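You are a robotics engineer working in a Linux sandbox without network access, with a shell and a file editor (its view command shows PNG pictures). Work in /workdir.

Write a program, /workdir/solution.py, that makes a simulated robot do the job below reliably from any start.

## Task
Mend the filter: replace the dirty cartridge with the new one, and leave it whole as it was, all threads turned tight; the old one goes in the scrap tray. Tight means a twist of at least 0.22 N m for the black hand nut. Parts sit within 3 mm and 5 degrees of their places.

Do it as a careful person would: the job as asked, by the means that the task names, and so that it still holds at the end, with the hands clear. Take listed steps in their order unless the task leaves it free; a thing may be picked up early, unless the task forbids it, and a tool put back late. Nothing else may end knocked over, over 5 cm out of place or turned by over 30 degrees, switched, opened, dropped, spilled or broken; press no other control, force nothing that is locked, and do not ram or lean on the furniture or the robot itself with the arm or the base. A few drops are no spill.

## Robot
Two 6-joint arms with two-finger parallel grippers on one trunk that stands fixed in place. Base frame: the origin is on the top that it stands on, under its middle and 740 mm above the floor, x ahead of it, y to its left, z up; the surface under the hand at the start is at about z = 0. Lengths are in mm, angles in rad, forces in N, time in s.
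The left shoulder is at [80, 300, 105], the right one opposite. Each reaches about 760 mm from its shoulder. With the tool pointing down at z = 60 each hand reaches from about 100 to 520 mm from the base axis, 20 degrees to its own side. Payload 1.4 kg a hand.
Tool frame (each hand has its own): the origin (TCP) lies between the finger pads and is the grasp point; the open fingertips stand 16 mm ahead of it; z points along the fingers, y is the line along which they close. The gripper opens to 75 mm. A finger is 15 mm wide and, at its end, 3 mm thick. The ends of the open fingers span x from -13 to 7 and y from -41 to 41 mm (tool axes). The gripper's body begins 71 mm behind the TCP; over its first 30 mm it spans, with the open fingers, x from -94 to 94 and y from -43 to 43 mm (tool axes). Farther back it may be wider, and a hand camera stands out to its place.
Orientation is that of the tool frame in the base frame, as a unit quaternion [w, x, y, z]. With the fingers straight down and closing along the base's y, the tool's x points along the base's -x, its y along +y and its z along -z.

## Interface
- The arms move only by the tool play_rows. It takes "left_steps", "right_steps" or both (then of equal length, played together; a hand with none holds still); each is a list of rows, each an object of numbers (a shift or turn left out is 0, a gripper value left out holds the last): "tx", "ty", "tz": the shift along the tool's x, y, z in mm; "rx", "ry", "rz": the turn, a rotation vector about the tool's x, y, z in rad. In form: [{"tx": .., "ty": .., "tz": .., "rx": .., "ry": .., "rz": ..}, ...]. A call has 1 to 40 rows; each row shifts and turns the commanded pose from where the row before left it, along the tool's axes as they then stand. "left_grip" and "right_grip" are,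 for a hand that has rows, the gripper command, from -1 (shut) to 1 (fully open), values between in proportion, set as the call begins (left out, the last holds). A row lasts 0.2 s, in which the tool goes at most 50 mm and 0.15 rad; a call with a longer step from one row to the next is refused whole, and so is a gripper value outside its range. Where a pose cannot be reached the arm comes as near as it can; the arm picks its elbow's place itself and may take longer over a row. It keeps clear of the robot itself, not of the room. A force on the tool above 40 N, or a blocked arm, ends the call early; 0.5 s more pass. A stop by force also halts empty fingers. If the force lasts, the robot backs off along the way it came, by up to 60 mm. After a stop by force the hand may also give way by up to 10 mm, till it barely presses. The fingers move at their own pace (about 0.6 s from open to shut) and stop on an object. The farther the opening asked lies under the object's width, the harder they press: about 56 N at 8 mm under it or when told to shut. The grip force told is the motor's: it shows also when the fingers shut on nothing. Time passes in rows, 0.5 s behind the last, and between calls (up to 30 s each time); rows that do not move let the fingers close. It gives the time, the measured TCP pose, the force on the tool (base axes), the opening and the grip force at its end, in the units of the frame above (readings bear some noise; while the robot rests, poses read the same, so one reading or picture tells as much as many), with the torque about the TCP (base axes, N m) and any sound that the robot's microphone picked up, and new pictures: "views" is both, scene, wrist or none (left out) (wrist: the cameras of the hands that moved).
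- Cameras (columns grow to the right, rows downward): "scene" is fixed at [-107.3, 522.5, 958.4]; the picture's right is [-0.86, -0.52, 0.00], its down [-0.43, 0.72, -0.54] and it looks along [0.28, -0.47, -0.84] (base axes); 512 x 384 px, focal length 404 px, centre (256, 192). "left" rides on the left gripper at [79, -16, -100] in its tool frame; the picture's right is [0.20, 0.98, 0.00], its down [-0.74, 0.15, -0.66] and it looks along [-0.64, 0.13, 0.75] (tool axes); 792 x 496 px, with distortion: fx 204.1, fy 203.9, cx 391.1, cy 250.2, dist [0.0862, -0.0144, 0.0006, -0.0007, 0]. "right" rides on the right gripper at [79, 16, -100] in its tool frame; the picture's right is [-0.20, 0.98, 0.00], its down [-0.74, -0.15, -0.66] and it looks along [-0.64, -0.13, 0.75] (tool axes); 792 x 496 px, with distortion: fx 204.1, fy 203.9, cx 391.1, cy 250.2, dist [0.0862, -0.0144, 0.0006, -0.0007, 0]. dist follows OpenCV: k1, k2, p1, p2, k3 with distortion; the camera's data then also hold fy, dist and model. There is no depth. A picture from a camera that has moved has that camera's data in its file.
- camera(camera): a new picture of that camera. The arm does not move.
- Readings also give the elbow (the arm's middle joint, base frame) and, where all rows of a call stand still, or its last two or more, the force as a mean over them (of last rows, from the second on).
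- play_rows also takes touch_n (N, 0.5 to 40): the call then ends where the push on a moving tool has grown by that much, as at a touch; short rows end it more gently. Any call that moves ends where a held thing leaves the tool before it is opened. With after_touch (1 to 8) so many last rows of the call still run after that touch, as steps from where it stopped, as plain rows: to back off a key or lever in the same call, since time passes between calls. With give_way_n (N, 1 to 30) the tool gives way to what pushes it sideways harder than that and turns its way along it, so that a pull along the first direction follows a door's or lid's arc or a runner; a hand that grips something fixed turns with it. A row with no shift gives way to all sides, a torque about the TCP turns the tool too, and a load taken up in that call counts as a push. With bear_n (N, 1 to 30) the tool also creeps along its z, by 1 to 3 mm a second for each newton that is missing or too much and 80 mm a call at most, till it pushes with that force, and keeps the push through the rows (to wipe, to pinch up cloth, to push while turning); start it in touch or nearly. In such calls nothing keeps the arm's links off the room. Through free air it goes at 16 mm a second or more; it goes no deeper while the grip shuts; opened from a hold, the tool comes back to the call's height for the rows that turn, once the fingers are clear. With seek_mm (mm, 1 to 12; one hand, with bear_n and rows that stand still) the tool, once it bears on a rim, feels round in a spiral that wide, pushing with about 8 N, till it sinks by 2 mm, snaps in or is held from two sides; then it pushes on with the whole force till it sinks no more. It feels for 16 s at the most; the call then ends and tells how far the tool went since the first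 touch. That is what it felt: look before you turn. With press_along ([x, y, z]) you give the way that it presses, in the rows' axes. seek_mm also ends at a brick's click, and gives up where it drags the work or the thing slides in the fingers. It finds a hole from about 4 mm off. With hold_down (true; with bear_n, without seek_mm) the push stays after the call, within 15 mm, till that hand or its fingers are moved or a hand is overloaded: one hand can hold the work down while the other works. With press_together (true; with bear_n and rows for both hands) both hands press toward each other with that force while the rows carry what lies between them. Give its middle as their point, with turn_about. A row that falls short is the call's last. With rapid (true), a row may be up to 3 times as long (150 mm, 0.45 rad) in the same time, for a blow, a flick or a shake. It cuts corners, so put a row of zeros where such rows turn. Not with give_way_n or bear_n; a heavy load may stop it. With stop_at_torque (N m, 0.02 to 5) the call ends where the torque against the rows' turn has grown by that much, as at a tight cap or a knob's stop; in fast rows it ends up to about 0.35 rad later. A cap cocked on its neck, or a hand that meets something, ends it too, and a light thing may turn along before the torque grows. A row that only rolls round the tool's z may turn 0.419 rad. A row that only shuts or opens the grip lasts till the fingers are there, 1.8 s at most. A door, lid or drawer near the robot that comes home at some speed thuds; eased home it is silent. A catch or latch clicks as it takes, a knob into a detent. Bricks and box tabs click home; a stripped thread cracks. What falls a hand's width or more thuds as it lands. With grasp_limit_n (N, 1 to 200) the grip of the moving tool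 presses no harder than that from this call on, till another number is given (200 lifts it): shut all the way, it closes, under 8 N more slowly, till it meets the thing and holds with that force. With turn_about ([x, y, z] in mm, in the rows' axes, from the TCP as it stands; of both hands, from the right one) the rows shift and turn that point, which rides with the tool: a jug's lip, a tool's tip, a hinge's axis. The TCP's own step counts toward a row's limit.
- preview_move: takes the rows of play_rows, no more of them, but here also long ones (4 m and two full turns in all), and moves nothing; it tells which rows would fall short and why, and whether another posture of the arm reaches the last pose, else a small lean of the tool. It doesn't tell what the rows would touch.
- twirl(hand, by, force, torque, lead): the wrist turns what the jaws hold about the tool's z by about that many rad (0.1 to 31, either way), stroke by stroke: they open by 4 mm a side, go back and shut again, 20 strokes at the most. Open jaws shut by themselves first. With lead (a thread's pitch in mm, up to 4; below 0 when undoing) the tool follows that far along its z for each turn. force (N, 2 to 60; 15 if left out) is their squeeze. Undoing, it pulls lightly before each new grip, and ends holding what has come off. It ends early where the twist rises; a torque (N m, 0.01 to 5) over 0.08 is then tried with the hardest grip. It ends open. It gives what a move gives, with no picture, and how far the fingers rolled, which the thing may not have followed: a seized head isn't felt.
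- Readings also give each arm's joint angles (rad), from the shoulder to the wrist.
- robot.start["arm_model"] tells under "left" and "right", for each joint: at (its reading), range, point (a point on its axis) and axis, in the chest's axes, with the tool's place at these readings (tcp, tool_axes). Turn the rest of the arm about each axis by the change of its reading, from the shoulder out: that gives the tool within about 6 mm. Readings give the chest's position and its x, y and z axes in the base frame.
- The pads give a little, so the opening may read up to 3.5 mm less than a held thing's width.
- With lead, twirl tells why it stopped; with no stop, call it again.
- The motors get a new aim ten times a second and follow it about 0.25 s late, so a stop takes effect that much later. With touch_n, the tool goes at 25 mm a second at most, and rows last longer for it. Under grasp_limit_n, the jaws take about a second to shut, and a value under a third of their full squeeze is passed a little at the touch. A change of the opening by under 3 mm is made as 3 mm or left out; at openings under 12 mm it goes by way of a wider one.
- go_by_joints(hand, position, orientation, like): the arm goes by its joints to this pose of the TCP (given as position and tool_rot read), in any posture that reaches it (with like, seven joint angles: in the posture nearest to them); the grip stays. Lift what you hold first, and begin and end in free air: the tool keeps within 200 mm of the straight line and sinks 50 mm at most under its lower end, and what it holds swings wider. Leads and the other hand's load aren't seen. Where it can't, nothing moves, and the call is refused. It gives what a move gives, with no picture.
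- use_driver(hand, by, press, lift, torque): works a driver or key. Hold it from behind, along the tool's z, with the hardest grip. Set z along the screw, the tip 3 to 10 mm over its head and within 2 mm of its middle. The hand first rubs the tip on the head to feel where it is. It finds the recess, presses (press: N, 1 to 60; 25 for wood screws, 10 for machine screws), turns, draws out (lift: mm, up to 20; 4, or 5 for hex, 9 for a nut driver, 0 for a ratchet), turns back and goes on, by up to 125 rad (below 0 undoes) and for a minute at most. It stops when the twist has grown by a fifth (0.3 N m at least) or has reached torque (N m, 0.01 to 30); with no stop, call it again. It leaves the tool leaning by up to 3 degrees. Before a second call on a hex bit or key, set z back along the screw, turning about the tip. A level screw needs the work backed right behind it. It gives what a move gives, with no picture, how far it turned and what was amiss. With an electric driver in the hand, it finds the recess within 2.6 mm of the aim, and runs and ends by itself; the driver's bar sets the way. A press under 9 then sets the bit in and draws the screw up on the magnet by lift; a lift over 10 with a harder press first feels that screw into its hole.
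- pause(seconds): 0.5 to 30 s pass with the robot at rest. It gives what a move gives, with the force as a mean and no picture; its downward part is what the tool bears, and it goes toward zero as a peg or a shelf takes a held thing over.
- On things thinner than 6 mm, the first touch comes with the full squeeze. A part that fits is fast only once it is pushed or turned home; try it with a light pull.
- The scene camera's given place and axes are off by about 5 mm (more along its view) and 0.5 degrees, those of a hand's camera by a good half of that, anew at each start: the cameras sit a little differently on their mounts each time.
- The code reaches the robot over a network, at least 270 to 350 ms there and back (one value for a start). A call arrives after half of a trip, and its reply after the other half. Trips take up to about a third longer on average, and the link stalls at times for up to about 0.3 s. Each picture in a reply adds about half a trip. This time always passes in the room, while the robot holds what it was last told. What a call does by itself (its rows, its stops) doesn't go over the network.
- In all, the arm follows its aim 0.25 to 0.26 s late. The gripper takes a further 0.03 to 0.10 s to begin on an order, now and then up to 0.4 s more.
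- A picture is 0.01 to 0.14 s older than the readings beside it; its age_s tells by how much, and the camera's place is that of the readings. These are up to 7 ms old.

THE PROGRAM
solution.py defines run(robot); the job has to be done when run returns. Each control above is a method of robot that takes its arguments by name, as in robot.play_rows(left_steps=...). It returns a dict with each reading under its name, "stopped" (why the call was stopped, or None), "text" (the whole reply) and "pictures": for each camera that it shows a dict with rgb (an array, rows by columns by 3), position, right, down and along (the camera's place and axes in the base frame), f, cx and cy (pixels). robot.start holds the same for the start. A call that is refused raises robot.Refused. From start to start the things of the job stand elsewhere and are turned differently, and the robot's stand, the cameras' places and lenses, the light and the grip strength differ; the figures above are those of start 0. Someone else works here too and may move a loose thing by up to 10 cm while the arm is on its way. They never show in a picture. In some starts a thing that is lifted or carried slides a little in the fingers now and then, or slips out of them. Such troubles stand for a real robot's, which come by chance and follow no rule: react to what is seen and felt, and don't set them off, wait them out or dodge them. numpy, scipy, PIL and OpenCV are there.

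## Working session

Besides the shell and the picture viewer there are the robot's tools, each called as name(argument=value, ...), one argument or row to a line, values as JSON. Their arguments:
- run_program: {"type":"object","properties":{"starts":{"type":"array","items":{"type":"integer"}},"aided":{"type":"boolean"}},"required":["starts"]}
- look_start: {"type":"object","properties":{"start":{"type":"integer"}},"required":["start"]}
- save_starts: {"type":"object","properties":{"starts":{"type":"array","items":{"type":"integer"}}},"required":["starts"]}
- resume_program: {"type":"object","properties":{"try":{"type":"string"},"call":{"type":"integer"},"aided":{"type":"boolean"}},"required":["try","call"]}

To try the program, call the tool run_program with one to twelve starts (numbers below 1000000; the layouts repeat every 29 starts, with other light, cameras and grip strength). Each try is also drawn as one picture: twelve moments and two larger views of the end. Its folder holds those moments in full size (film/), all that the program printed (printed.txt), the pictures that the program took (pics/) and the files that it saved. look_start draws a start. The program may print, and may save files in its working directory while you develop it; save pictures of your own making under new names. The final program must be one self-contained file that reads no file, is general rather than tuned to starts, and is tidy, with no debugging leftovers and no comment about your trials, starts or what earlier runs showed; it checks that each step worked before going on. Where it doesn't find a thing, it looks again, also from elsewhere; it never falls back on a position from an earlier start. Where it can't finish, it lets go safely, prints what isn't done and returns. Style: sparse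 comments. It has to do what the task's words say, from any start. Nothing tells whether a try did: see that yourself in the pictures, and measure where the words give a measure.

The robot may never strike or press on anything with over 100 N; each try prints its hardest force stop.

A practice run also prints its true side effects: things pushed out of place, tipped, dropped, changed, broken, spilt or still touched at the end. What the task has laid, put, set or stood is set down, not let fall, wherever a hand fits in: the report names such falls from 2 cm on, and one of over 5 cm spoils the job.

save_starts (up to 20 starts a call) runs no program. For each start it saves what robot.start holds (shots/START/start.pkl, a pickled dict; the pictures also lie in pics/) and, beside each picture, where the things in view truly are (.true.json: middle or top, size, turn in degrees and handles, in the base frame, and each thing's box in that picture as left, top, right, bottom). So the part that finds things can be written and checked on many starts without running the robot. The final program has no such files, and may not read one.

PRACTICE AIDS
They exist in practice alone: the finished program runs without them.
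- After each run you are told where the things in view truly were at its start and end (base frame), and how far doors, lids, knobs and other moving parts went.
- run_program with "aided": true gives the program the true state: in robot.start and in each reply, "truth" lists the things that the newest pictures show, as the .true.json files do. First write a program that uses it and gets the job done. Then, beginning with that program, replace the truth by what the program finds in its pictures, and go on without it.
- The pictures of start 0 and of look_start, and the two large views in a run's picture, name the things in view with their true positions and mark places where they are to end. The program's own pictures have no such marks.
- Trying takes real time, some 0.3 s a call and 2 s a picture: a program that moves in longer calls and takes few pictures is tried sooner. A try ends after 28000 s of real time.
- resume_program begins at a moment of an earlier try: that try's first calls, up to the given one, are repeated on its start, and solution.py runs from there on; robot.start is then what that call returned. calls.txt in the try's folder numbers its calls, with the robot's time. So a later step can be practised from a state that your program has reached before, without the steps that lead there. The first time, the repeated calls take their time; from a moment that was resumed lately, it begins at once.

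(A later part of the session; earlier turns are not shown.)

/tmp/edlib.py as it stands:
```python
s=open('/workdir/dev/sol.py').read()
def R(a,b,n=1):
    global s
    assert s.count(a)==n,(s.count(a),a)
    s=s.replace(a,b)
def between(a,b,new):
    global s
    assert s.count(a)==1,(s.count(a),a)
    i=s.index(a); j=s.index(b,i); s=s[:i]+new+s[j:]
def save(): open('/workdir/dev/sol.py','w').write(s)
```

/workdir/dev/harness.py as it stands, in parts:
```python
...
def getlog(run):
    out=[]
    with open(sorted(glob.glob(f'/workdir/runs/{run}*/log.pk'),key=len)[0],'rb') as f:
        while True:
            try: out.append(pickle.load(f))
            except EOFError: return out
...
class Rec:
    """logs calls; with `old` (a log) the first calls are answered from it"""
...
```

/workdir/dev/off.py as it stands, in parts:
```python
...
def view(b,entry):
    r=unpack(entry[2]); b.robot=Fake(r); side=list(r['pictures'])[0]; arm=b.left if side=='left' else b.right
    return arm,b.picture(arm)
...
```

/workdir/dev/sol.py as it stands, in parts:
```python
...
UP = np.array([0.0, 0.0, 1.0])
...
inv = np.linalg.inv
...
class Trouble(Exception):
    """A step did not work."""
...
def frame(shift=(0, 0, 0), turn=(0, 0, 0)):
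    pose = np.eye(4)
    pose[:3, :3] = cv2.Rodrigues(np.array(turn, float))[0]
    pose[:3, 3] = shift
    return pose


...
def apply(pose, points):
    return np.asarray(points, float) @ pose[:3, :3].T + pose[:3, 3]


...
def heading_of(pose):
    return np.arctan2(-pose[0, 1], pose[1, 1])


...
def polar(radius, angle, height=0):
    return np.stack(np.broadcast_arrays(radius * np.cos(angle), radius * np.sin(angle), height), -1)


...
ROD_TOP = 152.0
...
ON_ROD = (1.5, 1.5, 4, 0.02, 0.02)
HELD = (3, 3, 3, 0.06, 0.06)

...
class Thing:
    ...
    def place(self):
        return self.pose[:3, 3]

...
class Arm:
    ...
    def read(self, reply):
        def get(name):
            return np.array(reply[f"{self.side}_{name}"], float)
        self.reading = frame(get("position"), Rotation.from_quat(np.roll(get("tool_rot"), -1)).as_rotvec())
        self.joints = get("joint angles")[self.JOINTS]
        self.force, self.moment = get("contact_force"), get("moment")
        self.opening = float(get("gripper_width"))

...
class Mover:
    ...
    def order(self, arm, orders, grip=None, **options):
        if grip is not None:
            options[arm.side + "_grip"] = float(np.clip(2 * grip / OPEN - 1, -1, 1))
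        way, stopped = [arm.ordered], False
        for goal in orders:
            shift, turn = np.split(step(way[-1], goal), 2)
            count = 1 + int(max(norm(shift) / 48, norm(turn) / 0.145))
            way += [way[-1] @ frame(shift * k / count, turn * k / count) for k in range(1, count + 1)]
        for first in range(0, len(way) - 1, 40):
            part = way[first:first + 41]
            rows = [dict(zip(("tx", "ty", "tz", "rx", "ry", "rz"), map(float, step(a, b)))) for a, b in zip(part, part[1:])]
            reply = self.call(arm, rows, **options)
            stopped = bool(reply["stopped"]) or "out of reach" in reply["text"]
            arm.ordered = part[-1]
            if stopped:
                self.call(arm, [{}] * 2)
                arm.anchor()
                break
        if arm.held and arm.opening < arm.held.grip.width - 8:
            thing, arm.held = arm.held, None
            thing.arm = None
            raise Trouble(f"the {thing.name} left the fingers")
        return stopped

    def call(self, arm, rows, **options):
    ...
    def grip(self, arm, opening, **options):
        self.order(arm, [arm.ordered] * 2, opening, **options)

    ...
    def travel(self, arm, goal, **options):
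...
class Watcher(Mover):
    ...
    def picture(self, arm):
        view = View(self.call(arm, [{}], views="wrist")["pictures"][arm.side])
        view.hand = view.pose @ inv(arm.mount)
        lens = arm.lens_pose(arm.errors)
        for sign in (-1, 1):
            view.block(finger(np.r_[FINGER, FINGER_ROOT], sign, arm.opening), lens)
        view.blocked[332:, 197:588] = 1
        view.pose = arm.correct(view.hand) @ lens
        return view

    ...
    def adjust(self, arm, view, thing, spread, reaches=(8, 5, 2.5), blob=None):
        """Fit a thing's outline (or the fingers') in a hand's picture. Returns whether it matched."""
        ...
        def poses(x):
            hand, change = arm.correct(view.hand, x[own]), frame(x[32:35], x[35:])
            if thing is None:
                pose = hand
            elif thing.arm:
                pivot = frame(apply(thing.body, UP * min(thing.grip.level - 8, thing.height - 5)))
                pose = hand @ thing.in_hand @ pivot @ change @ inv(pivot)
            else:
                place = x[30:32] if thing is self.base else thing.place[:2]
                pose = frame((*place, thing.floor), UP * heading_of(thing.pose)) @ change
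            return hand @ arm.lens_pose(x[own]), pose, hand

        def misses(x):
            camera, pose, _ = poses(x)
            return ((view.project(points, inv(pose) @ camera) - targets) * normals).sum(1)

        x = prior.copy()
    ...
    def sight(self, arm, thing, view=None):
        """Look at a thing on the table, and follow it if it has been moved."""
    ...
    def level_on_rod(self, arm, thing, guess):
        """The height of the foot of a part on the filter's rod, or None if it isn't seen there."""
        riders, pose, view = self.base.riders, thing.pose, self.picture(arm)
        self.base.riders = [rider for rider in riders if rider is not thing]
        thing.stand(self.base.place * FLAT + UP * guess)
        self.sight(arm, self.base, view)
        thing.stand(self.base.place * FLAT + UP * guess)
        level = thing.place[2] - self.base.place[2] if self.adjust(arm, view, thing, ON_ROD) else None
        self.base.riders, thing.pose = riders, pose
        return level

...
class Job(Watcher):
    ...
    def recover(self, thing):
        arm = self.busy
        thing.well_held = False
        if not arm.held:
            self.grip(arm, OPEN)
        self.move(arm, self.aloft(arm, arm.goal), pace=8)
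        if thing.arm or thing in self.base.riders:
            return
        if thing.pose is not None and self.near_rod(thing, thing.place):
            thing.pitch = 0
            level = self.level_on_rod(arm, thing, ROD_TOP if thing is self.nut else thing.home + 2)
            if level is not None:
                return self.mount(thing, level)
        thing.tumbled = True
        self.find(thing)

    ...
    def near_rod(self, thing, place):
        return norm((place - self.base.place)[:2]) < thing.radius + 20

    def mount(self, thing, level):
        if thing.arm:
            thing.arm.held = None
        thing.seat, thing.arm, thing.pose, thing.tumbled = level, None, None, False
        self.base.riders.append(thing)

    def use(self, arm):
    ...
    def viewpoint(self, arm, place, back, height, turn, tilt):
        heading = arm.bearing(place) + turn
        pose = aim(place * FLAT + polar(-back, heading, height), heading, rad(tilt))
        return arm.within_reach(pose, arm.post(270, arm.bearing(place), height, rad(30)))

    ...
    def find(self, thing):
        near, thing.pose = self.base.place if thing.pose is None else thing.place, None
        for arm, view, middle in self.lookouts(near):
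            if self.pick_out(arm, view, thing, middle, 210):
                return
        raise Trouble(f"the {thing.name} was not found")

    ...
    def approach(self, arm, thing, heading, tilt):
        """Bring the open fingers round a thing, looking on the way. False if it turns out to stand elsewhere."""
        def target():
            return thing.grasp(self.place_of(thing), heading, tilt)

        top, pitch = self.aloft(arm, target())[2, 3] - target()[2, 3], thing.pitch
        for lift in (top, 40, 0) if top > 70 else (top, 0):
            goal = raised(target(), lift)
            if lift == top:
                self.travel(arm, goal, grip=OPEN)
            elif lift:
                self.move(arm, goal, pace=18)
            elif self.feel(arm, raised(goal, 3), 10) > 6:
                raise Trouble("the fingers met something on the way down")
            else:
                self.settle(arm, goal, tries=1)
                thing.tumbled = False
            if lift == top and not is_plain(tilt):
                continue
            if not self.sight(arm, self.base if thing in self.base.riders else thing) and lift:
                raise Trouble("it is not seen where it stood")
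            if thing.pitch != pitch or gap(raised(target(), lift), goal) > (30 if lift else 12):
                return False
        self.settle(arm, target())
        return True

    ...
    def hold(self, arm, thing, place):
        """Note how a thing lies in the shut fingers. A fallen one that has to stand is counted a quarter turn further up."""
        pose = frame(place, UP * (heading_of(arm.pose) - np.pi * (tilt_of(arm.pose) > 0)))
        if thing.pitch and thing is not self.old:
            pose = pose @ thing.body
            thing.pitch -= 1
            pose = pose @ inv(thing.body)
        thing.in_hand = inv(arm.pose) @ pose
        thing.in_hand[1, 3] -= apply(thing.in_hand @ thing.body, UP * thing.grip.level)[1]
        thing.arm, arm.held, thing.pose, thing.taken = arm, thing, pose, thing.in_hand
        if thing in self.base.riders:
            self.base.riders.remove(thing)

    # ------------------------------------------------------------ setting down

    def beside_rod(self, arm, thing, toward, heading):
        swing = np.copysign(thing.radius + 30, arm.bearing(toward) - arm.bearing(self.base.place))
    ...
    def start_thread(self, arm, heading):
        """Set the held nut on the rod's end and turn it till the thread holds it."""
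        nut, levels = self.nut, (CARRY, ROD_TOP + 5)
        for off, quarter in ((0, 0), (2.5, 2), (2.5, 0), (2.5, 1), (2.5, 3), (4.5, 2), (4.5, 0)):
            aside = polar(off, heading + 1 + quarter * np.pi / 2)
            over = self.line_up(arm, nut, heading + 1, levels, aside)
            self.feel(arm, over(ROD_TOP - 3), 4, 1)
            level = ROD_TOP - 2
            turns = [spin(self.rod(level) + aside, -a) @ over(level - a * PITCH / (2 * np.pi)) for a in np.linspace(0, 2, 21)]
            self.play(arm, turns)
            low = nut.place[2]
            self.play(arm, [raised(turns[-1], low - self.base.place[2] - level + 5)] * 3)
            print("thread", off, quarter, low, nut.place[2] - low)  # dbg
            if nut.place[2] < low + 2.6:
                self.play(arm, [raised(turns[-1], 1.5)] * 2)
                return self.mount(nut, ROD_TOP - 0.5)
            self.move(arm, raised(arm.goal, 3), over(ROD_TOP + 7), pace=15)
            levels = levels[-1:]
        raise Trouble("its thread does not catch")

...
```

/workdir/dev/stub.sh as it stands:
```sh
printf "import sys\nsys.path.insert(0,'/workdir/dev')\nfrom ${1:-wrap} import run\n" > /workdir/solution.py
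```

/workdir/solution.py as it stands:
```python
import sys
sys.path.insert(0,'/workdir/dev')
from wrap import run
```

```bash
cd /tmp; cat > e25.py <<'EOF'
from edlib import *
R("HELD = (3, 3, 3, 0.06, 0.06)","ASKEW = (4, 4, 6, 0.07, 0.07)\nHELD = (3, 3, 3, 0.06, 0.06)")
R('''                pose = frame((*place, thing.floor), UP * heading_of(thing.pose)) @ change
''','''                pivot = frame(UP * thing.height * (thing is self.housing))
                pose = frame((*place, thing.floor), UP * heading_of(thing.pose)) @ pivot @ change @ inv(pivot)
''')
between('''        level = thing.place[2] - self.base.place[2] if self.adjust''','''        self.base.riders, thing.pose = riders, pose''','''        seen = self.adjust(arm, view, thing, ON_ROD) or self.adjust(arm, view, thing, ASKEW, (16, 10, 5, 2.5))
        level = thing.place[2] - self.base.place[2] if seen else None
''')
R('''        if arm.held and arm.opening < arm.held.grip.width - 8:
            thing, arm.held = arm.held, None
            thing.arm = None
            raise Trouble(f"the {thing.name} left the fingers")
        return stopped
''','''        self.check_fingers(arm)
        return stopped

    def check_fingers(self, arm):
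        if arm.held and arm.opening < arm.held.grip.width - 6:
            thing, arm.held = arm.held, None
            thing.arm = None
            raise Trouble(f"the {thing.name} left the fingers")
''')
R('''        view.hand = view.pose @ inv(arm.mount)
''','''        self.check_fingers(arm)
        view.hand = view.pose @ inv(arm.mount)
''')
between('''        if thing.arm or thing in self.base.riders:
            return''','''        thing.tumbled = True
        self.find(thing)''','''        if thing.arm:
            return
        mounted = thing in self.base.riders
        if mounted or thing.pose is not None and self.near_rod(thing, thing.place):
            thing.pitch, guess = 0, thing.seat if mounted else ROD_TOP if thing is self.nut else thing.home + 4
            for turn in (0, 0.7, -0.7):
                self.travel(arm, self.viewpoint(arm, self.base.place, 10, 205, turn, 27))
                level = self.level_on_rod(arm, thing, guess)
                if level is not None:
                    return self.mount(thing, level)
        self.unmount(thing)
''')
R('''        self.base.riders.append(thing)
''','''        self.unmount(thing)
        self.base.riders.append(thing)

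    def unmount(self, thing):
        self.base.riders = [rider for rider in self.base.riders if rider is not thing]
''')
R('''        if thing in self.base.riders:
            self.base.riders.remove(thing)
''','''        self.unmount(thing)
''')
R('''            if not self.sight(arm, self.base if thing in self.base.riders else thing) and lift:
''','''            if thing in self.base.riders:
                seen = self.sight(arm, self.base) or self.level_on_rod(arm, thing, thing.seat) is not None
            else:
                seen = self.sight(arm, thing)
            if lift and not seen:
''')
R('''        for off, quarter in ((0, 0), (2.5, 2), (2.5, 0), (2.5, 1), (2.5, 3), (4.5, 2), (4.5, 0)):
            aside = polar(off, heading + 1 + quarter * np.pi / 2)
''','''        for ahead, left in ((-1.2, 0), (-3.7, 0), (1.3, 0), (-1.2, 2.5), (-1.2, -2.5), (3.8, 0), (-6, 0)):
            aside = apply(frame(turn=UP * (heading + 1)), (ahead, left, 0))
''')
R('print("thread", off, quarter,','print("thread", ahead, left,')
save()
EOF
python e25.py; cd /workdir; cat > dev/res.py <<'EOF'
"""resume: replays RUN up to UPTO with the present code, then goes on"""
from wrap import *
import contextlib
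RUN,UPTO,*STOP=eval(open('/workdir/dev/res.txt').read())
class Job(Job):
    def mark(s):
        print('==== STEP',s.steps[0][2],'call',s.robot.n)
        if STOP and s.robot.n>UPTO and 6-len(s.steps)>=STOP[0]: raise End
    def debug(s,*a):
        if s.robot.n>UPTO: super().debug(*a)
sol.Job=Job
def run(robot):
    try:
        with open('log.txt','w',buffering=1) as f, contextlib.redirect_stdout(f): sol.run(Rec(robot,getlog(RUN),UPTO))
    except End: pass
    finally: print(''.join(l for l in open('log.txt') if l.startswith(('Setback','The ','Gave','REPLAY')))[-900:])
EOF
echo "'024_start208',147,2" > dev/res.txt; sh dev/stub.sh res; grep -n "def level_on_rod" -A14 dev/sol.py
```

```text
798:    def level_on_rod(self, arm, thing, guess):
799-        """The height of the foot of a part on the filter's rod, or None if it isn't seen there."""
800-        riders, pose, view = self.base.riders, thing.pose, self.picture(arm)
801-        self.base.riders = [rider for rider in riders if rider is not thing]
802-        thing.stand(self.base.place * FLAT + UP * guess)
803-        self.sight(arm, self.base, view)
804-        thing.stand(self.base.place * FLAT + UP * guess)
805-        seen = self.adjust(arm, view, thing, ON_ROD) or self.adjust(arm, view, thing, ASKEW, (16, 10, 5, 2.5))
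806-        level = thing.place[2] - self.base.place[2] if seen else None
807-        self.base.riders, thing.pose = riders, pose
808-        return level
809-
810-    def see_tray(self, view):
811-        """Match the tray's shape to the red in a picture, which may show only a part of it."""
812-        if self.old.arm:
```

resume_program(
  try="024_start208",
  call=147,
  aided=true,
)

```text
start 208: the program ran to its end; ended at 466 s after 30 calls; force stops 0; side effects: none; picture: runs/025_start208/film.png
truly, at the start (base frame, mm): water filter base middle [179.0, 30.0, 76.0], turned -73.0 degrees; cartridge middle [244.0, -187.0, 45.0], turned 80.0 degrees; clear filter housing middle [173.0, -10.0, 87.0], turned -73.0 degrees; black hand nut middle [173.0, -10.0, 153.0], turned -73.0 degrees; scrap top [255.0, 430.0, 4.0], turned -90.0 degrees; scrap tray middle [255.0, 430.0, 15.0], turned -90.0 degrees; leaflet middle [492.0, -24.0, 133.0], turned -91.0 degrees
truly, at the end (base frame, mm): water filter base middle [179.0, 30.0, 76.0], turned -73.0 degrees; cartridge middle [244.0, -187.0, 45.0], turned 80.0 degrees; clear filter housing middle [275.0, -445.0, 57.0], turned -168.0 degrees; black hand nut middle [319.0, -323.0, 9.0], turned 169.0 degrees; dirty cartridge middle [173.0, -10.0, 75.0], turned -73.0 degrees; scrap top [255.0, 430.0, 4.0], turned -90.0 degrees; scrap tray middle [255.0, 430.0, 15.0], turned -90.0 degrees
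Setback with the housing: the housing left the fingers
```

```bash
cd /workdir; ls; wc -l dev/sol.py; cat solution.py | head
```

```text
dev
pics
runs
shots
solution.py
start0
1377 dev/sol.py
import sys
sys.path.insert(0,'/workdir/dev')
from res import run
```

```bash
cd /workdir; sed -n 1,480p dev/sol.py
```

```text
"""Mend the water filter: nut and housing off, dirty cartridge to the tray, new one on, housing and nut back."""
from collections import namedtuple

import cv2
import numpy as np
from scipy.linalg import block_diag
from scipy.ndimage import gaussian_filter1d, map_coordinates
from scipy.spatial.transform import Rotation

UP = np.array([0.0, 0.0, 1.0])
FLAT = np.array([1.0, 1.0, 0.0])
inv = np.linalg.inv
norm = np.linalg.norm
rad = np.radians


class Trouble(Exception):
    """A step did not work."""


# ---------------------------------------------------------------- geometry

def frame(shift=(0, 0, 0), turn=(0, 0, 0)):
    pose = np.eye(4)
    pose[:3, :3] = cv2.Rodrigues(np.array(turn, float))[0]
    pose[:3, 3] = shift
    return pose


def turn_of(pose):
    return Rotation.from_matrix(pose[:3, :3]).as_rotvec()


def step(start, goal):
    """Shift and turn from start to goal, in the axes of start."""
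    between = inv(start) @ goal
    return np.r_[between[:3, 3], turn_of(between)]


def gap(one, other):
    """How far two poses are apart, a degree counting as 3.5 mm."""
    return norm(step(one, other) * (1, 1, 1, 200, 200, 200))


def apply(pose, points):
    return np.asarray(points, float) @ pose[:3, :3].T + pose[:3, 3]


def spin(point, angle):
    """A turn about the vertical through point."""
    return frame(point, UP * angle) @ frame(-np.asarray(point, float))


def raised(pose, height):
    return frame(UP * height) @ pose


def aim(point, heading, tilt):
    """Tool pose with the fingers down, leaning toward heading."""
    return frame(point, UP * heading) @ frame(turn=(0, np.pi - tilt, 0))


def heading_of(pose):
    return np.arctan2(-pose[0, 1], pose[1, 1])


def tilt_of(pose):
    return np.arctan2(-pose[2, 0], -pose[2, 2])


def is_plain(tilt):
    """Whether the arm can go high and far with the tool at this lean."""
    return 0 < tilt < 0.75


def polar(radius, angle, height=0):
    return np.stack(np.broadcast_arrays(radius * np.cos(angle), radius * np.sin(angle), height), -1)


def lattice(x, y, z, spacing):
    """Points at even spacing within so far of the origin along each axis."""
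    axes = [spacing * np.arange(-(n // spacing), n // spacing + 1) for n in (x, y, z)]
    return np.stack(np.meshgrid(*axes), -1).reshape(-1, 3).astype(float)


def wrap(angle, period=2 * np.pi):
    return (angle + period / 2) % period - period / 2


def outline(profile, eye, spacing):
    """Points, outward normals and tangents on the silhouette of a convex turned solid."""
    corners = np.array([(0, profile[0][1]), *profile, (0, profile[-1][1])], float)
    sides = np.diff(corners, axis=0)
    lengths = norm(sides, axis=1)
    sides /= lengths[:, None]
    faces = np.c_[sides[:, 1], -sides[:, 0]]
    away, toward = max(np.hypot(*eye[:2]), 1e-6), np.arctan2(eye[1], eye[0])
    rows = []
    for j in range(1, len(corners) - 1):
        r, z = corners[j]
        a = np.linspace(0, 2 * np.pi, max(16, int(2 * np.pi * r / spacing)), endpoint=False)
        seen = [f[0] * (away * np.cos(a - toward) - r) + f[1] * (eye[2] - z) > 0 for f in faces[j - 1:j + 1]]
        rows += [(b, r, z, *(faces[j - 1] + faces[j]), 0, 0, 1) for b in a[seen[0] != seen[1]]]
        if j < len(corners) - 2:
            k = (r - faces[j, 1] * (eye[2] - z) / faces[j, 0]) / away
            if abs(k) < 1:
                rows += [(toward + s * np.arccos(k), *(corners[j] + sides[j] * t), *faces[j], *sides[j], 0)
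                         for s in (-1, 1) for t in np.arange(spacing / 2, lengths[j] - 1, spacing)]
    a, r, z, nr, nz, tr, tz, ta = np.array(rows).reshape(-1, 8).T
    return polar(r, a, z), polar(nr, a, nz), polar(tr, a, tz) + polar(ta, a + np.pi / 2)


def crosses(points, ways, profile, margin):
    """Which of the rays from points along ways pass through a turned solid."""
    r, z = np.array(profile, float).T
    ways = ways / norm(ways, axis=1)[:, None]
    path = points[:, None] + ways[:, None] * np.r_[1:30:1.5, 30:260:4][:, None]
    radius = np.interp(path[..., 2], np.r_[z[0] - margin, z, z[-1] + margin], np.r_[r[0], r, r[-1]] + margin, -1, -1)
    return (np.hypot(path[..., 0], path[..., 1]) < radius).any(1)


def clearance(pose, posts):
    """The least gap between the hand at pose and upright cylinders (x, y, radius, top)."""
    balls = apply(pose, HAND[:, :3])[:, None]
    aside = norm(balls[..., :2] - posts[:, :2], axis=-1) - posts[:, 2]
    over = balls[..., 2] - posts[:, 3]
    apart = np.where((aside > 0) & (over > 0), np.hypot(aside, over), np.maximum(aside, over))
    return (apart - HAND[:, 3:]).min()


# ---------------------------------------------------------------- the hand and the parts

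OPEN = 75.0
# the rim of an open finger in the tool frame, and balls (x, y, z, radius) that enclose the hand
FINGER = np.array([(-40, 37.5, -34), (-6.3, 37.2, 13.1), (6, 37.3, 14), (7.5, 39.4, 12.8), (8.2, 43.7, -14.8), (8.6, 54, -40)])
FINGER_ROOT = np.array([(-55, 37.5, -72), (-55, 66, -72), (10, 66, -72), (10, 37.5, -72)])
HAND = np.array([(x, s * y, z, r) for s in (-1, 1)
                 for x, y, z, r in ((79, 16, -105, 24), (-43, 20, -95, 45), (-18, 45, -50, 25), (-2, 38, 2, 11),
                                    (-43, 0, -160, 45), (-43, 0, -225, 45))])
TRUNK = np.array([(-10, 0, 50, 130), (-60, 0, 40, 1000)])
# the top of the spout's pipe as (radius, degrees before its mouth, height)
SPOUT = np.array([(72, 13.5, 20), (80, 10.5, 20), (88, 8, 20), (96, 6, 20), (104, 4, 21),
                  (119, 2.5, 117), (127, 2, 124), (137, 1, 127), (147, 0.5, 126), (156, 0, 121)])
TRAY = np.array([85, 70])
ROD_TOP = 152.0
CARRY = 168.0
PITCH = 1.25
TWIST = 0.38
# how far a fit may shift (mm) and lean (rad) a thing
FIXED = (0.5, 0.5, 0.5, 0.003, 0.003)
LOOSE = (15, 15, 1.5, 0.004, 0.004)
ON_ROD = (1.5, 1.5, 4, 0.02, 0.02)
ASKEW = (4, 4, 6, 0.07, 0.07)
HELD = (3, 3, 3, 0.06, 0.06)

# a convex piece of a part as a (radius, height) profile; shade is the colour cue that marks its outline
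Solid = namedtuple("Solid", "profile shade", defaults=[None])
# height of the tool over a part's foot, how far it can slide down, its width there, the squeeze,
# and the tool's leans (degrees, best first) for taking it when it stands and when it has fallen
Grip = namedtuple("Grip", "level slack width force standing fallen")


def finger(points, sign, opening):
    return (points - (0, (OPEN - opening) / 2, 0)) * (1, sign, 1)


def hole(radius, height):
    return Solid([(radius, height - 0.01), (radius, height + 0.01)], "hole")


class Thing:
    """A turned part that stands, is held, or rides on the filter's base.

    Its pose is an upright frame under its middle, also when it has fallen over by pitch quarter turns.
    """

    def __init__(self, name, home, grip, *solids, pitches=(0, 1), period=2 * np.pi):
        self.name, self.home, self.seat, self.grip, self.own = name, home, home, grip, solids
        self.pitches, self.period = pitches, period
        self.height = max(s.profile[-1][1] for s in solids)
        self.radius = max(r for s in solids for r, _ in s.profile)
        self.pose = self.arm = self.taken = self.in_hand = None
        self.well_held = self.tumbled = False
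        self.floor = self.pitch = 0
        self.riders = []

    @property
    def solids(self):
        housed = max(self.riders, key=lambda rider: rider.radius, default=None)
        return [*self.own] + [Solid([(r, z + rider.seat) for r, z in s.profile],
                                    s.shade if rider is housed or rider.seat > housed.seat else None)
                              for rider in self.riders for s in rider.own]

    @property
    def body(self):
        """The frame of its solids within its pose."""
        middle = self.radius if self.pitch == 1 else self.height / 2
        return frame(UP * middle, (0, self.pitch * np.pi / 2, 0)) @ frame(-UP * self.height / 2)

    @property
    def place(self):
        return self.pose[:3, 3]

    @property
    def slide(self):
        """How far it has slid down in the fingers."""
        return max(0, inv(self.in_hand)[2, 3] - inv(self.taken)[2, 3])

    @property
    def lean(self):
        return tilt_of(inv(self.in_hand))

    def stand(self, place, yaw=0):
        self.pose, self.floor, self.arm = frame(place, UP * yaw), place[2], None

    def facing(self, heading, tilt):
        """The heading nearest to the given one from which the hand can take it."""
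        if self.pitch != 1 or self.arm:
            return heading
        return heading + wrap(heading_of(self.pose) + np.pi * (tilt > 0) - heading, self.period)

    def grasp(self, place, heading, tilt):
        """The tool's pose for taking the thing where it stands or lies."""
        within = frame(place)
        if self.pitch == 1:
            back = np.pi * (tilt > 0)
            within = frame(place, UP * (self.facing(heading, tilt) - back)) @ self.body
            heading, tilt = back, tilt - np.copysign(np.pi / 2, tilt)
        level = self.grip.level + 15 * (np.cos(abs(tilt) - 0.47) - 1)
        return within @ aim(polar(-np.clip(8 * np.tan(tilt), -5, 5), heading, level), heading, tilt)

    def carried(self, place, heading):
        """The tool's pose that holds the thing upright at place, as it now lies in the fingers."""
        pose = frame(place) @ inv(self.in_hand)
        return spin(place, heading - heading_of(pose)) @ pose


def cartridge(name, shade, fallen, *holes):
    return Thing(name, 30, Grip(72, 35, 55, 25, (15, 20, 25, 30, 35, 40), fallen), Solid([(28.5, 0), (28.5, 5)], shade),
                 Solid([(27.6, 5), (27.6, 85)], shade), Solid([(28.5, 85), (28.5, 90)], shade), *holes, period=np.pi)


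# ---------------------------------------------------------------- pictures

class View:
    def __init__(self, picture):
        self.picture = picture  # dbg
        axes = np.array([picture[k] for k in ("right", "down", "along")]).T
        self.pose = frame(picture["position"], turn_of(axes))
        self.focal = np.array([picture["f"], picture.get("fy", picture["f"])])
        self.centre = np.array([picture["cx"], picture["cy"]]) - 0.5
        self.lens = picture.get("dist", np.zeros(5))
        rgb = picture["rgb"].astype(np.float32)
        self.blocked = np.zeros(rgb.shape[:2], np.uint8)
        r, g, b = rgb.transpose(2, 0, 1)
        warm = (r + g) / 2
        self.wood = (b < 0.75 * warm) & (b > 0.25 * warm) & (g > 0.72 * r) & (g < 1.1 * r) & (warm > 45)
        self.red = (r > 1.45 * g) & (r > 1.25 * b) & (b > 0.7 * g) & (r > 40)
        table = np.median(rgb[self.wood], axis=0) if self.wood.sum() > 500 else np.array([175.0, 155.0, 85.0])
        light = table[:2].mean()
        self.shades = {"pale": (b - warm * table[2] / light) / light * 2,
                       "blue": (b - r) / light,
                       "dark": -rgb.max(2) / light,
                       "hole": -rgb.max(2) / light,
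                       "finger": -warm / light}

    def project(self, points, pose=None):
        local = apply(inv(self.pose if pose is None else pose), points)
        depth = np.maximum(local[..., 2], 0.35 * norm(local, axis=-1))
        x, y = local[..., 0] / depth, local[..., 1] / depth
        k1, k2, p1, p2 = self.lens[:4]
        rr = np.minimum(x * x + y * y, 4.5)
        gain = 1 + k1 * rr + k2 * rr * rr
        pixels = np.stack([x * gain + 2 * p1 * x * y + p2 * (rr + 2 * x * x),
                           y * gain + p1 * (rr + 2 * y * y) + 2 * p2 * x * y], -1) * self.focal + self.centre
        return np.where((depth > local[..., 2])[..., None], -99.0, pixels)

    def sample(self, image, pixels, order=1):
        return map_coordinates(image, [pixels[..., 1], pixels[..., 0]], order=order, mode="nearest")

    def block(self, points, pose=None):
        """Leave out of account what the hull of these points covers."""
        hull = cv2.convexHull(self.project(points, pose).round().astype(np.int32))
        cv2.fillConvexPoly(self.blocked, hull, 1)
        cv2.polylines(self.blocked, [hull], True, 1, 6)

    def shows(self, pixels):
        inside = ((pixels > 3) & (pixels < np.array(self.blocked.shape[::-1]) - 4)).all(-1)
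        return inside & (self.sample(self.blocked, pixels, 0) == 0)

    def plan(self, mask, height=0):
        """A mask of the picture laid flat on the table's grid."""
        pixels = self.project(GRID + UP * height)
        return self.sample(mask, pixels, 0) & self.shows(pixels) & (norm(GRID - self.pose[:3, 3], axis=-1) < 750)

    def across(self, points, outward, along, pose=None):
        """Pixels of outline points and the unit directions out of the outline."""
        pixels = self.project(points, pose)
        run, out = (self.project(points + 0.1 * d, pose) - pixels for d in (along, outward))
        normal = run[:, ::-1] * (1, -1) / (norm(run, axis=1)[:, None] + 1e-12)
        return pixels, normal * np.sign((normal * out).sum(1))[:, None]

    def edges(self, shade, pixels, normal, reach):
        """The strongest fall of a colour cue near each pixel, and whether there is one."""
        steps = np.arange(-reach - 1.5, reach + 1.6, 0.5)
        line = pixels[:, None] + normal[:, None] * steps[:, None]
        aside = (normal[:, ::-1] * (1, -1))[:, None]
        values = sum(self.sample(self.shades[shade], line + k * aside) for k in (-1, 0, 1)) / 3
        fall, steps = values[:, :-4] - values[:, 4:], steps[2:-2]
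        best = np.clip((fall * np.exp(-0.5 * (steps / reach) ** 2)).argmax(1), 1, len(steps) - 2)
        rows = np.arange(len(pixels))
        for _ in range(2):
            best = np.clip(best + np.argmax([fall[rows, best + k] for k in (-1, 0, 1)], 0) - 1, 1, len(steps) - 2)
        before, peak, after = (fall[rows, best + k] for k in (-1, 0, 1))
        shift = steps[best] + 0.25 * (before - after) / np.minimum(before - 2 * peak + after, -1e-9)
        found = (peak > 0.05) & (peak >= before) & (peak >= after)
        return pixels + normal * np.where(found, shift, 0)[:, None], found

    def spout_votes(self, base):
        """For each degree round the filter, how much the picture shows a gleaming pipe there."""
        angles = rad(np.arange(360)[:, None] + SPOUT[:, 1])
        lines = [self.project(base + polar(SPOUT[:, 0], angles + side / SPOUT[:, 0], SPOUT[:, 2])) for side in (-11, 0, 11)]
        one, middle, other = (self.sample(self.shades["pale"], line) for line in lines)
        seen = np.all([self.shows(line) for line in lines], 0)
        return (np.clip(middle - np.maximum(one, other) - 0.1, 0, 0.5) * seen).sum(1)


CELL = 5
GRID = np.stack(np.meshgrid(np.arange(-100, 600, CELL), np.arange(-750, 750, CELL), 0.0, indexing="ij"), -1)[:, :, 0]


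# ---------------------------------------------------------------- arms

class Arm:
    JOINTS = [0, 1, 3, 4, 5, 6]

    def __init__(self, start, side):
        model = start["arm_model"][side]
        chest = frame(start["chest position"], turn_of(np.array(start["chest axes"]).T))
        self.side = side
        self.zero, self.limits = np.array(model["at"])[self.JOINTS], np.array(model["range"])[self.JOINTS]
        self.points = apply(chest, np.array(model["point"])[self.JOINTS])
        self.axes = np.array(model["axis"])[self.JOINTS] @ chest[:3, :3].T
        self.axes /= norm(self.axes, axis=1)[:, None]
        self.tool = chest @ frame(model["tcp"], turn_of(np.array(model["tool_axes"]).T))
        self.foot = self.points[0] * FLAT
        self.outward = np.sign(self.foot[1])
        self.read(start)
        self.anchor()
        self.held = None
        self.mount = inv(self.reading) @ View(start["pictures"][side]).pose
        # six joint offsets, the shift and turn of the camera on its mount, and a shift of the whole arm
        self.errors = np.zeros(15)
        spread = np.diag(np.r_[rad([0.6, 0.6, 0.6, 4.5, 3.0, 3.0]), [2.7] * 3, rad([0.25] * 3), [3.0] * 3])
        spread[12:, :6] = -self.slopes(self.chain(self.joints))[:3] @ spread[:6, :6]
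        self.doubt = spread @ spread.T

    def read(self, reply):
        def get(name):
            return np.array(reply[f"{self.side}_{name}"], float)
        self.reading = frame(get("position"), Rotation.from_quat(np.roll(get("tool_rot"), -1)).as_rotvec())
        self.joints = get("joint angles")[self.JOINTS]
        self.force, self.moment = get("contact_force"), get("moment")
        self.opening = float(get("gripper_width"))

    def anchor(self):
        """Rows are relative, so count the next ones from where the free hand has come to rest."""
        self.ordered = self.reading

    def chain(self, joints):
        links = [np.eye(4)]
        for point, axis, angle in zip(self.points, self.axes, joints - self.zero):
            links.append(links[-1] @ frame(point, axis * angle) @ frame(-point))
        return links

    def forward(self, joints):
        return self.chain(joints)[-1] @ self.tool

    def slopes(self, links):
        axes = np.array([link[:3, :3] @ axis for link, axis in zip(links, self.axes)])
        levers = (links[-1] @ self.tool)[:3, 3] - [apply(link, point) for link, point in zip(links, self.points)]
        return np.vstack([np.cross(axes, levers).T, 200 * axes.T])

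    def solve(self, pose, joints=None):
        """Motor angles that truly bring the tool to pose, and their least room to a limit."""
        if joints is None:
            joints = np.array([self.axes[0, 2] * self.bearing(pose[:3, 3]), 0.1, 1.7, 1.1, np.pi / 2, 0])
        for _ in range(30):
            links = self.chain(joints + self.errors[:6])
            tool = frame(self.errors[12:]) @ links[-1] @ self.tool
            miss = np.r_[pose[:3, 3] - tool[:3, 3], 200 * turn_of(pose[:3, :3] @ tool[:3, :3].T)]
            if np.abs(miss).max() < 0.01:
                return joints, np.minimum(joints - self.limits[:, 0], self.limits[:, 1] - joints).min()
            slope = self.slopes(links)
            change = np.linalg.solve(slope.T @ slope + 10 * np.eye(6), slope.T @ miss)
            joints = joints + change * min(1, 0.4 / np.abs(change).max())
        return joints, -1.0

    def room(self, *poses):
        """The least room at these poses: to a joint's limit in rad, or between the hand and the robot in dm."""
        rooms = []
        for pose in poses:
            joints, room = self.solve(pose)
            links = self.chain(joints)
            shoulder, elbow = (apply(links[k], self.points[k]) for k in (1, 2))
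            bones = np.r_[np.linspace(self.foot, shoulder, 6), np.linspace(shoulder, elbow, 16)]
            hand = apply(links[-1] @ self.tool, [(79, -16 * self.outward, -105), (-18, 45, -50), (-18, -45, -50)])
            rooms += [room, clearance(pose, TRUNK) / 100, *(norm(hand[:, None] - bones, axis=-1).min(1) - (67, 78, 78)) / 100]
        return min(rooms)

    def correct(self, pose, errors=None):
        """Where the tool truly is when the motors put it at pose, in the present posture."""
        errors = self.errors if errors is None else errors
        return frame(errors[12:]) @ self.forward(self.joints + errors[:6]) @ inv(self.forward(self.joints)) @ pose

    @property
    def pose(self):
        return self.correct(self.reading)

    @property
    def goal(self):
        return self.correct(self.ordered)

    def lens_pose(self, errors):
        return frame(errors[6:9]) @ self.mount @ frame(turn=errors[9:12])

    def bearing(self, point):
        return np.arctan2(point[1] - self.foot[1], point[0] - self.foot[0])

    def distance(self, point):
        return np.hypot(point[0] - self.foot[0], point[1] - self.foot[1])

    def post(self, radius, bearing, height, tilt):
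        return aim(self.foot + polar(radius, bearing, height), bearing, tilt)

    def midway(self, pose, height):
        """The same bearing and lean as pose, at a reach where the arm gets high."""
        bearing = self.bearing(pose[:3, 3])
        point = self.foot + polar(np.clip(self.distance(pose[:3, 3]), 210, 290), bearing, height)
        return spin(point, bearing - heading_of(pose)) @ frame(point - pose[:3, 3]) @ pose

    def within_reach(self, pose, fallback):
        """Pose, or the first on the way from it to fallback that the arm can take."""
        for share in np.linspace(0, 1, 11):
            tried = pose @ frame(*np.split(step(pose, fallback) * share, 2))
            if self.room(tried) > 0.03:
                break
        return tried


class Mover:
    """Moves the arms by true poses."""

    def __init__(self, robot):
        self.robot = robot
        self.arms = [Arm(robot.start, side) for side in ("left", "right")]

    def play(self, arm, poses, **options):
        """Take the tool through poses, one row each. Returns whether it was stopped."""
        joints, orders = arm.joints, []
        for pose in poses:
            joints, room = arm.solve(pose, joints)
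            if room < -0.04:
                raise Trouble(f"the {arm.side} arm cannot reach {pose[:3, 3].round()}")
            orders.append(arm.forward(joints))
        return self.order(arm, orders, **options)

    def order(self, arm, orders, grip=None, **options):
        if grip is not None:
            options[arm.side + "_grip"] = float(np.clip(2 * grip / OPEN - 1, -1, 1))
        way, stopped = [arm.ordered], False
        for goal in orders:
            shift, turn = np.split(step(way[-1], goal), 2)
            count = 1 + int(max(norm(shift) / 48, norm(turn) / 0.145))
            way += [way[-1] @ frame(shift * k / count, turn * k / count) for k in range(1, count + 1)]
        for first in range(0, len(way) - 1, 40):
            part = way[first:first + 41]
            rows = [dict(zip(("tx", "ty", "tz", "rx", "ry", "rz"), map(float, step(a, b)))) for a, b in zip(part, part[1:])]
            reply = self.call(arm, rows, **options)
            stopped = bool(reply["stopped"]) or "out of reach" in reply["text"]
```

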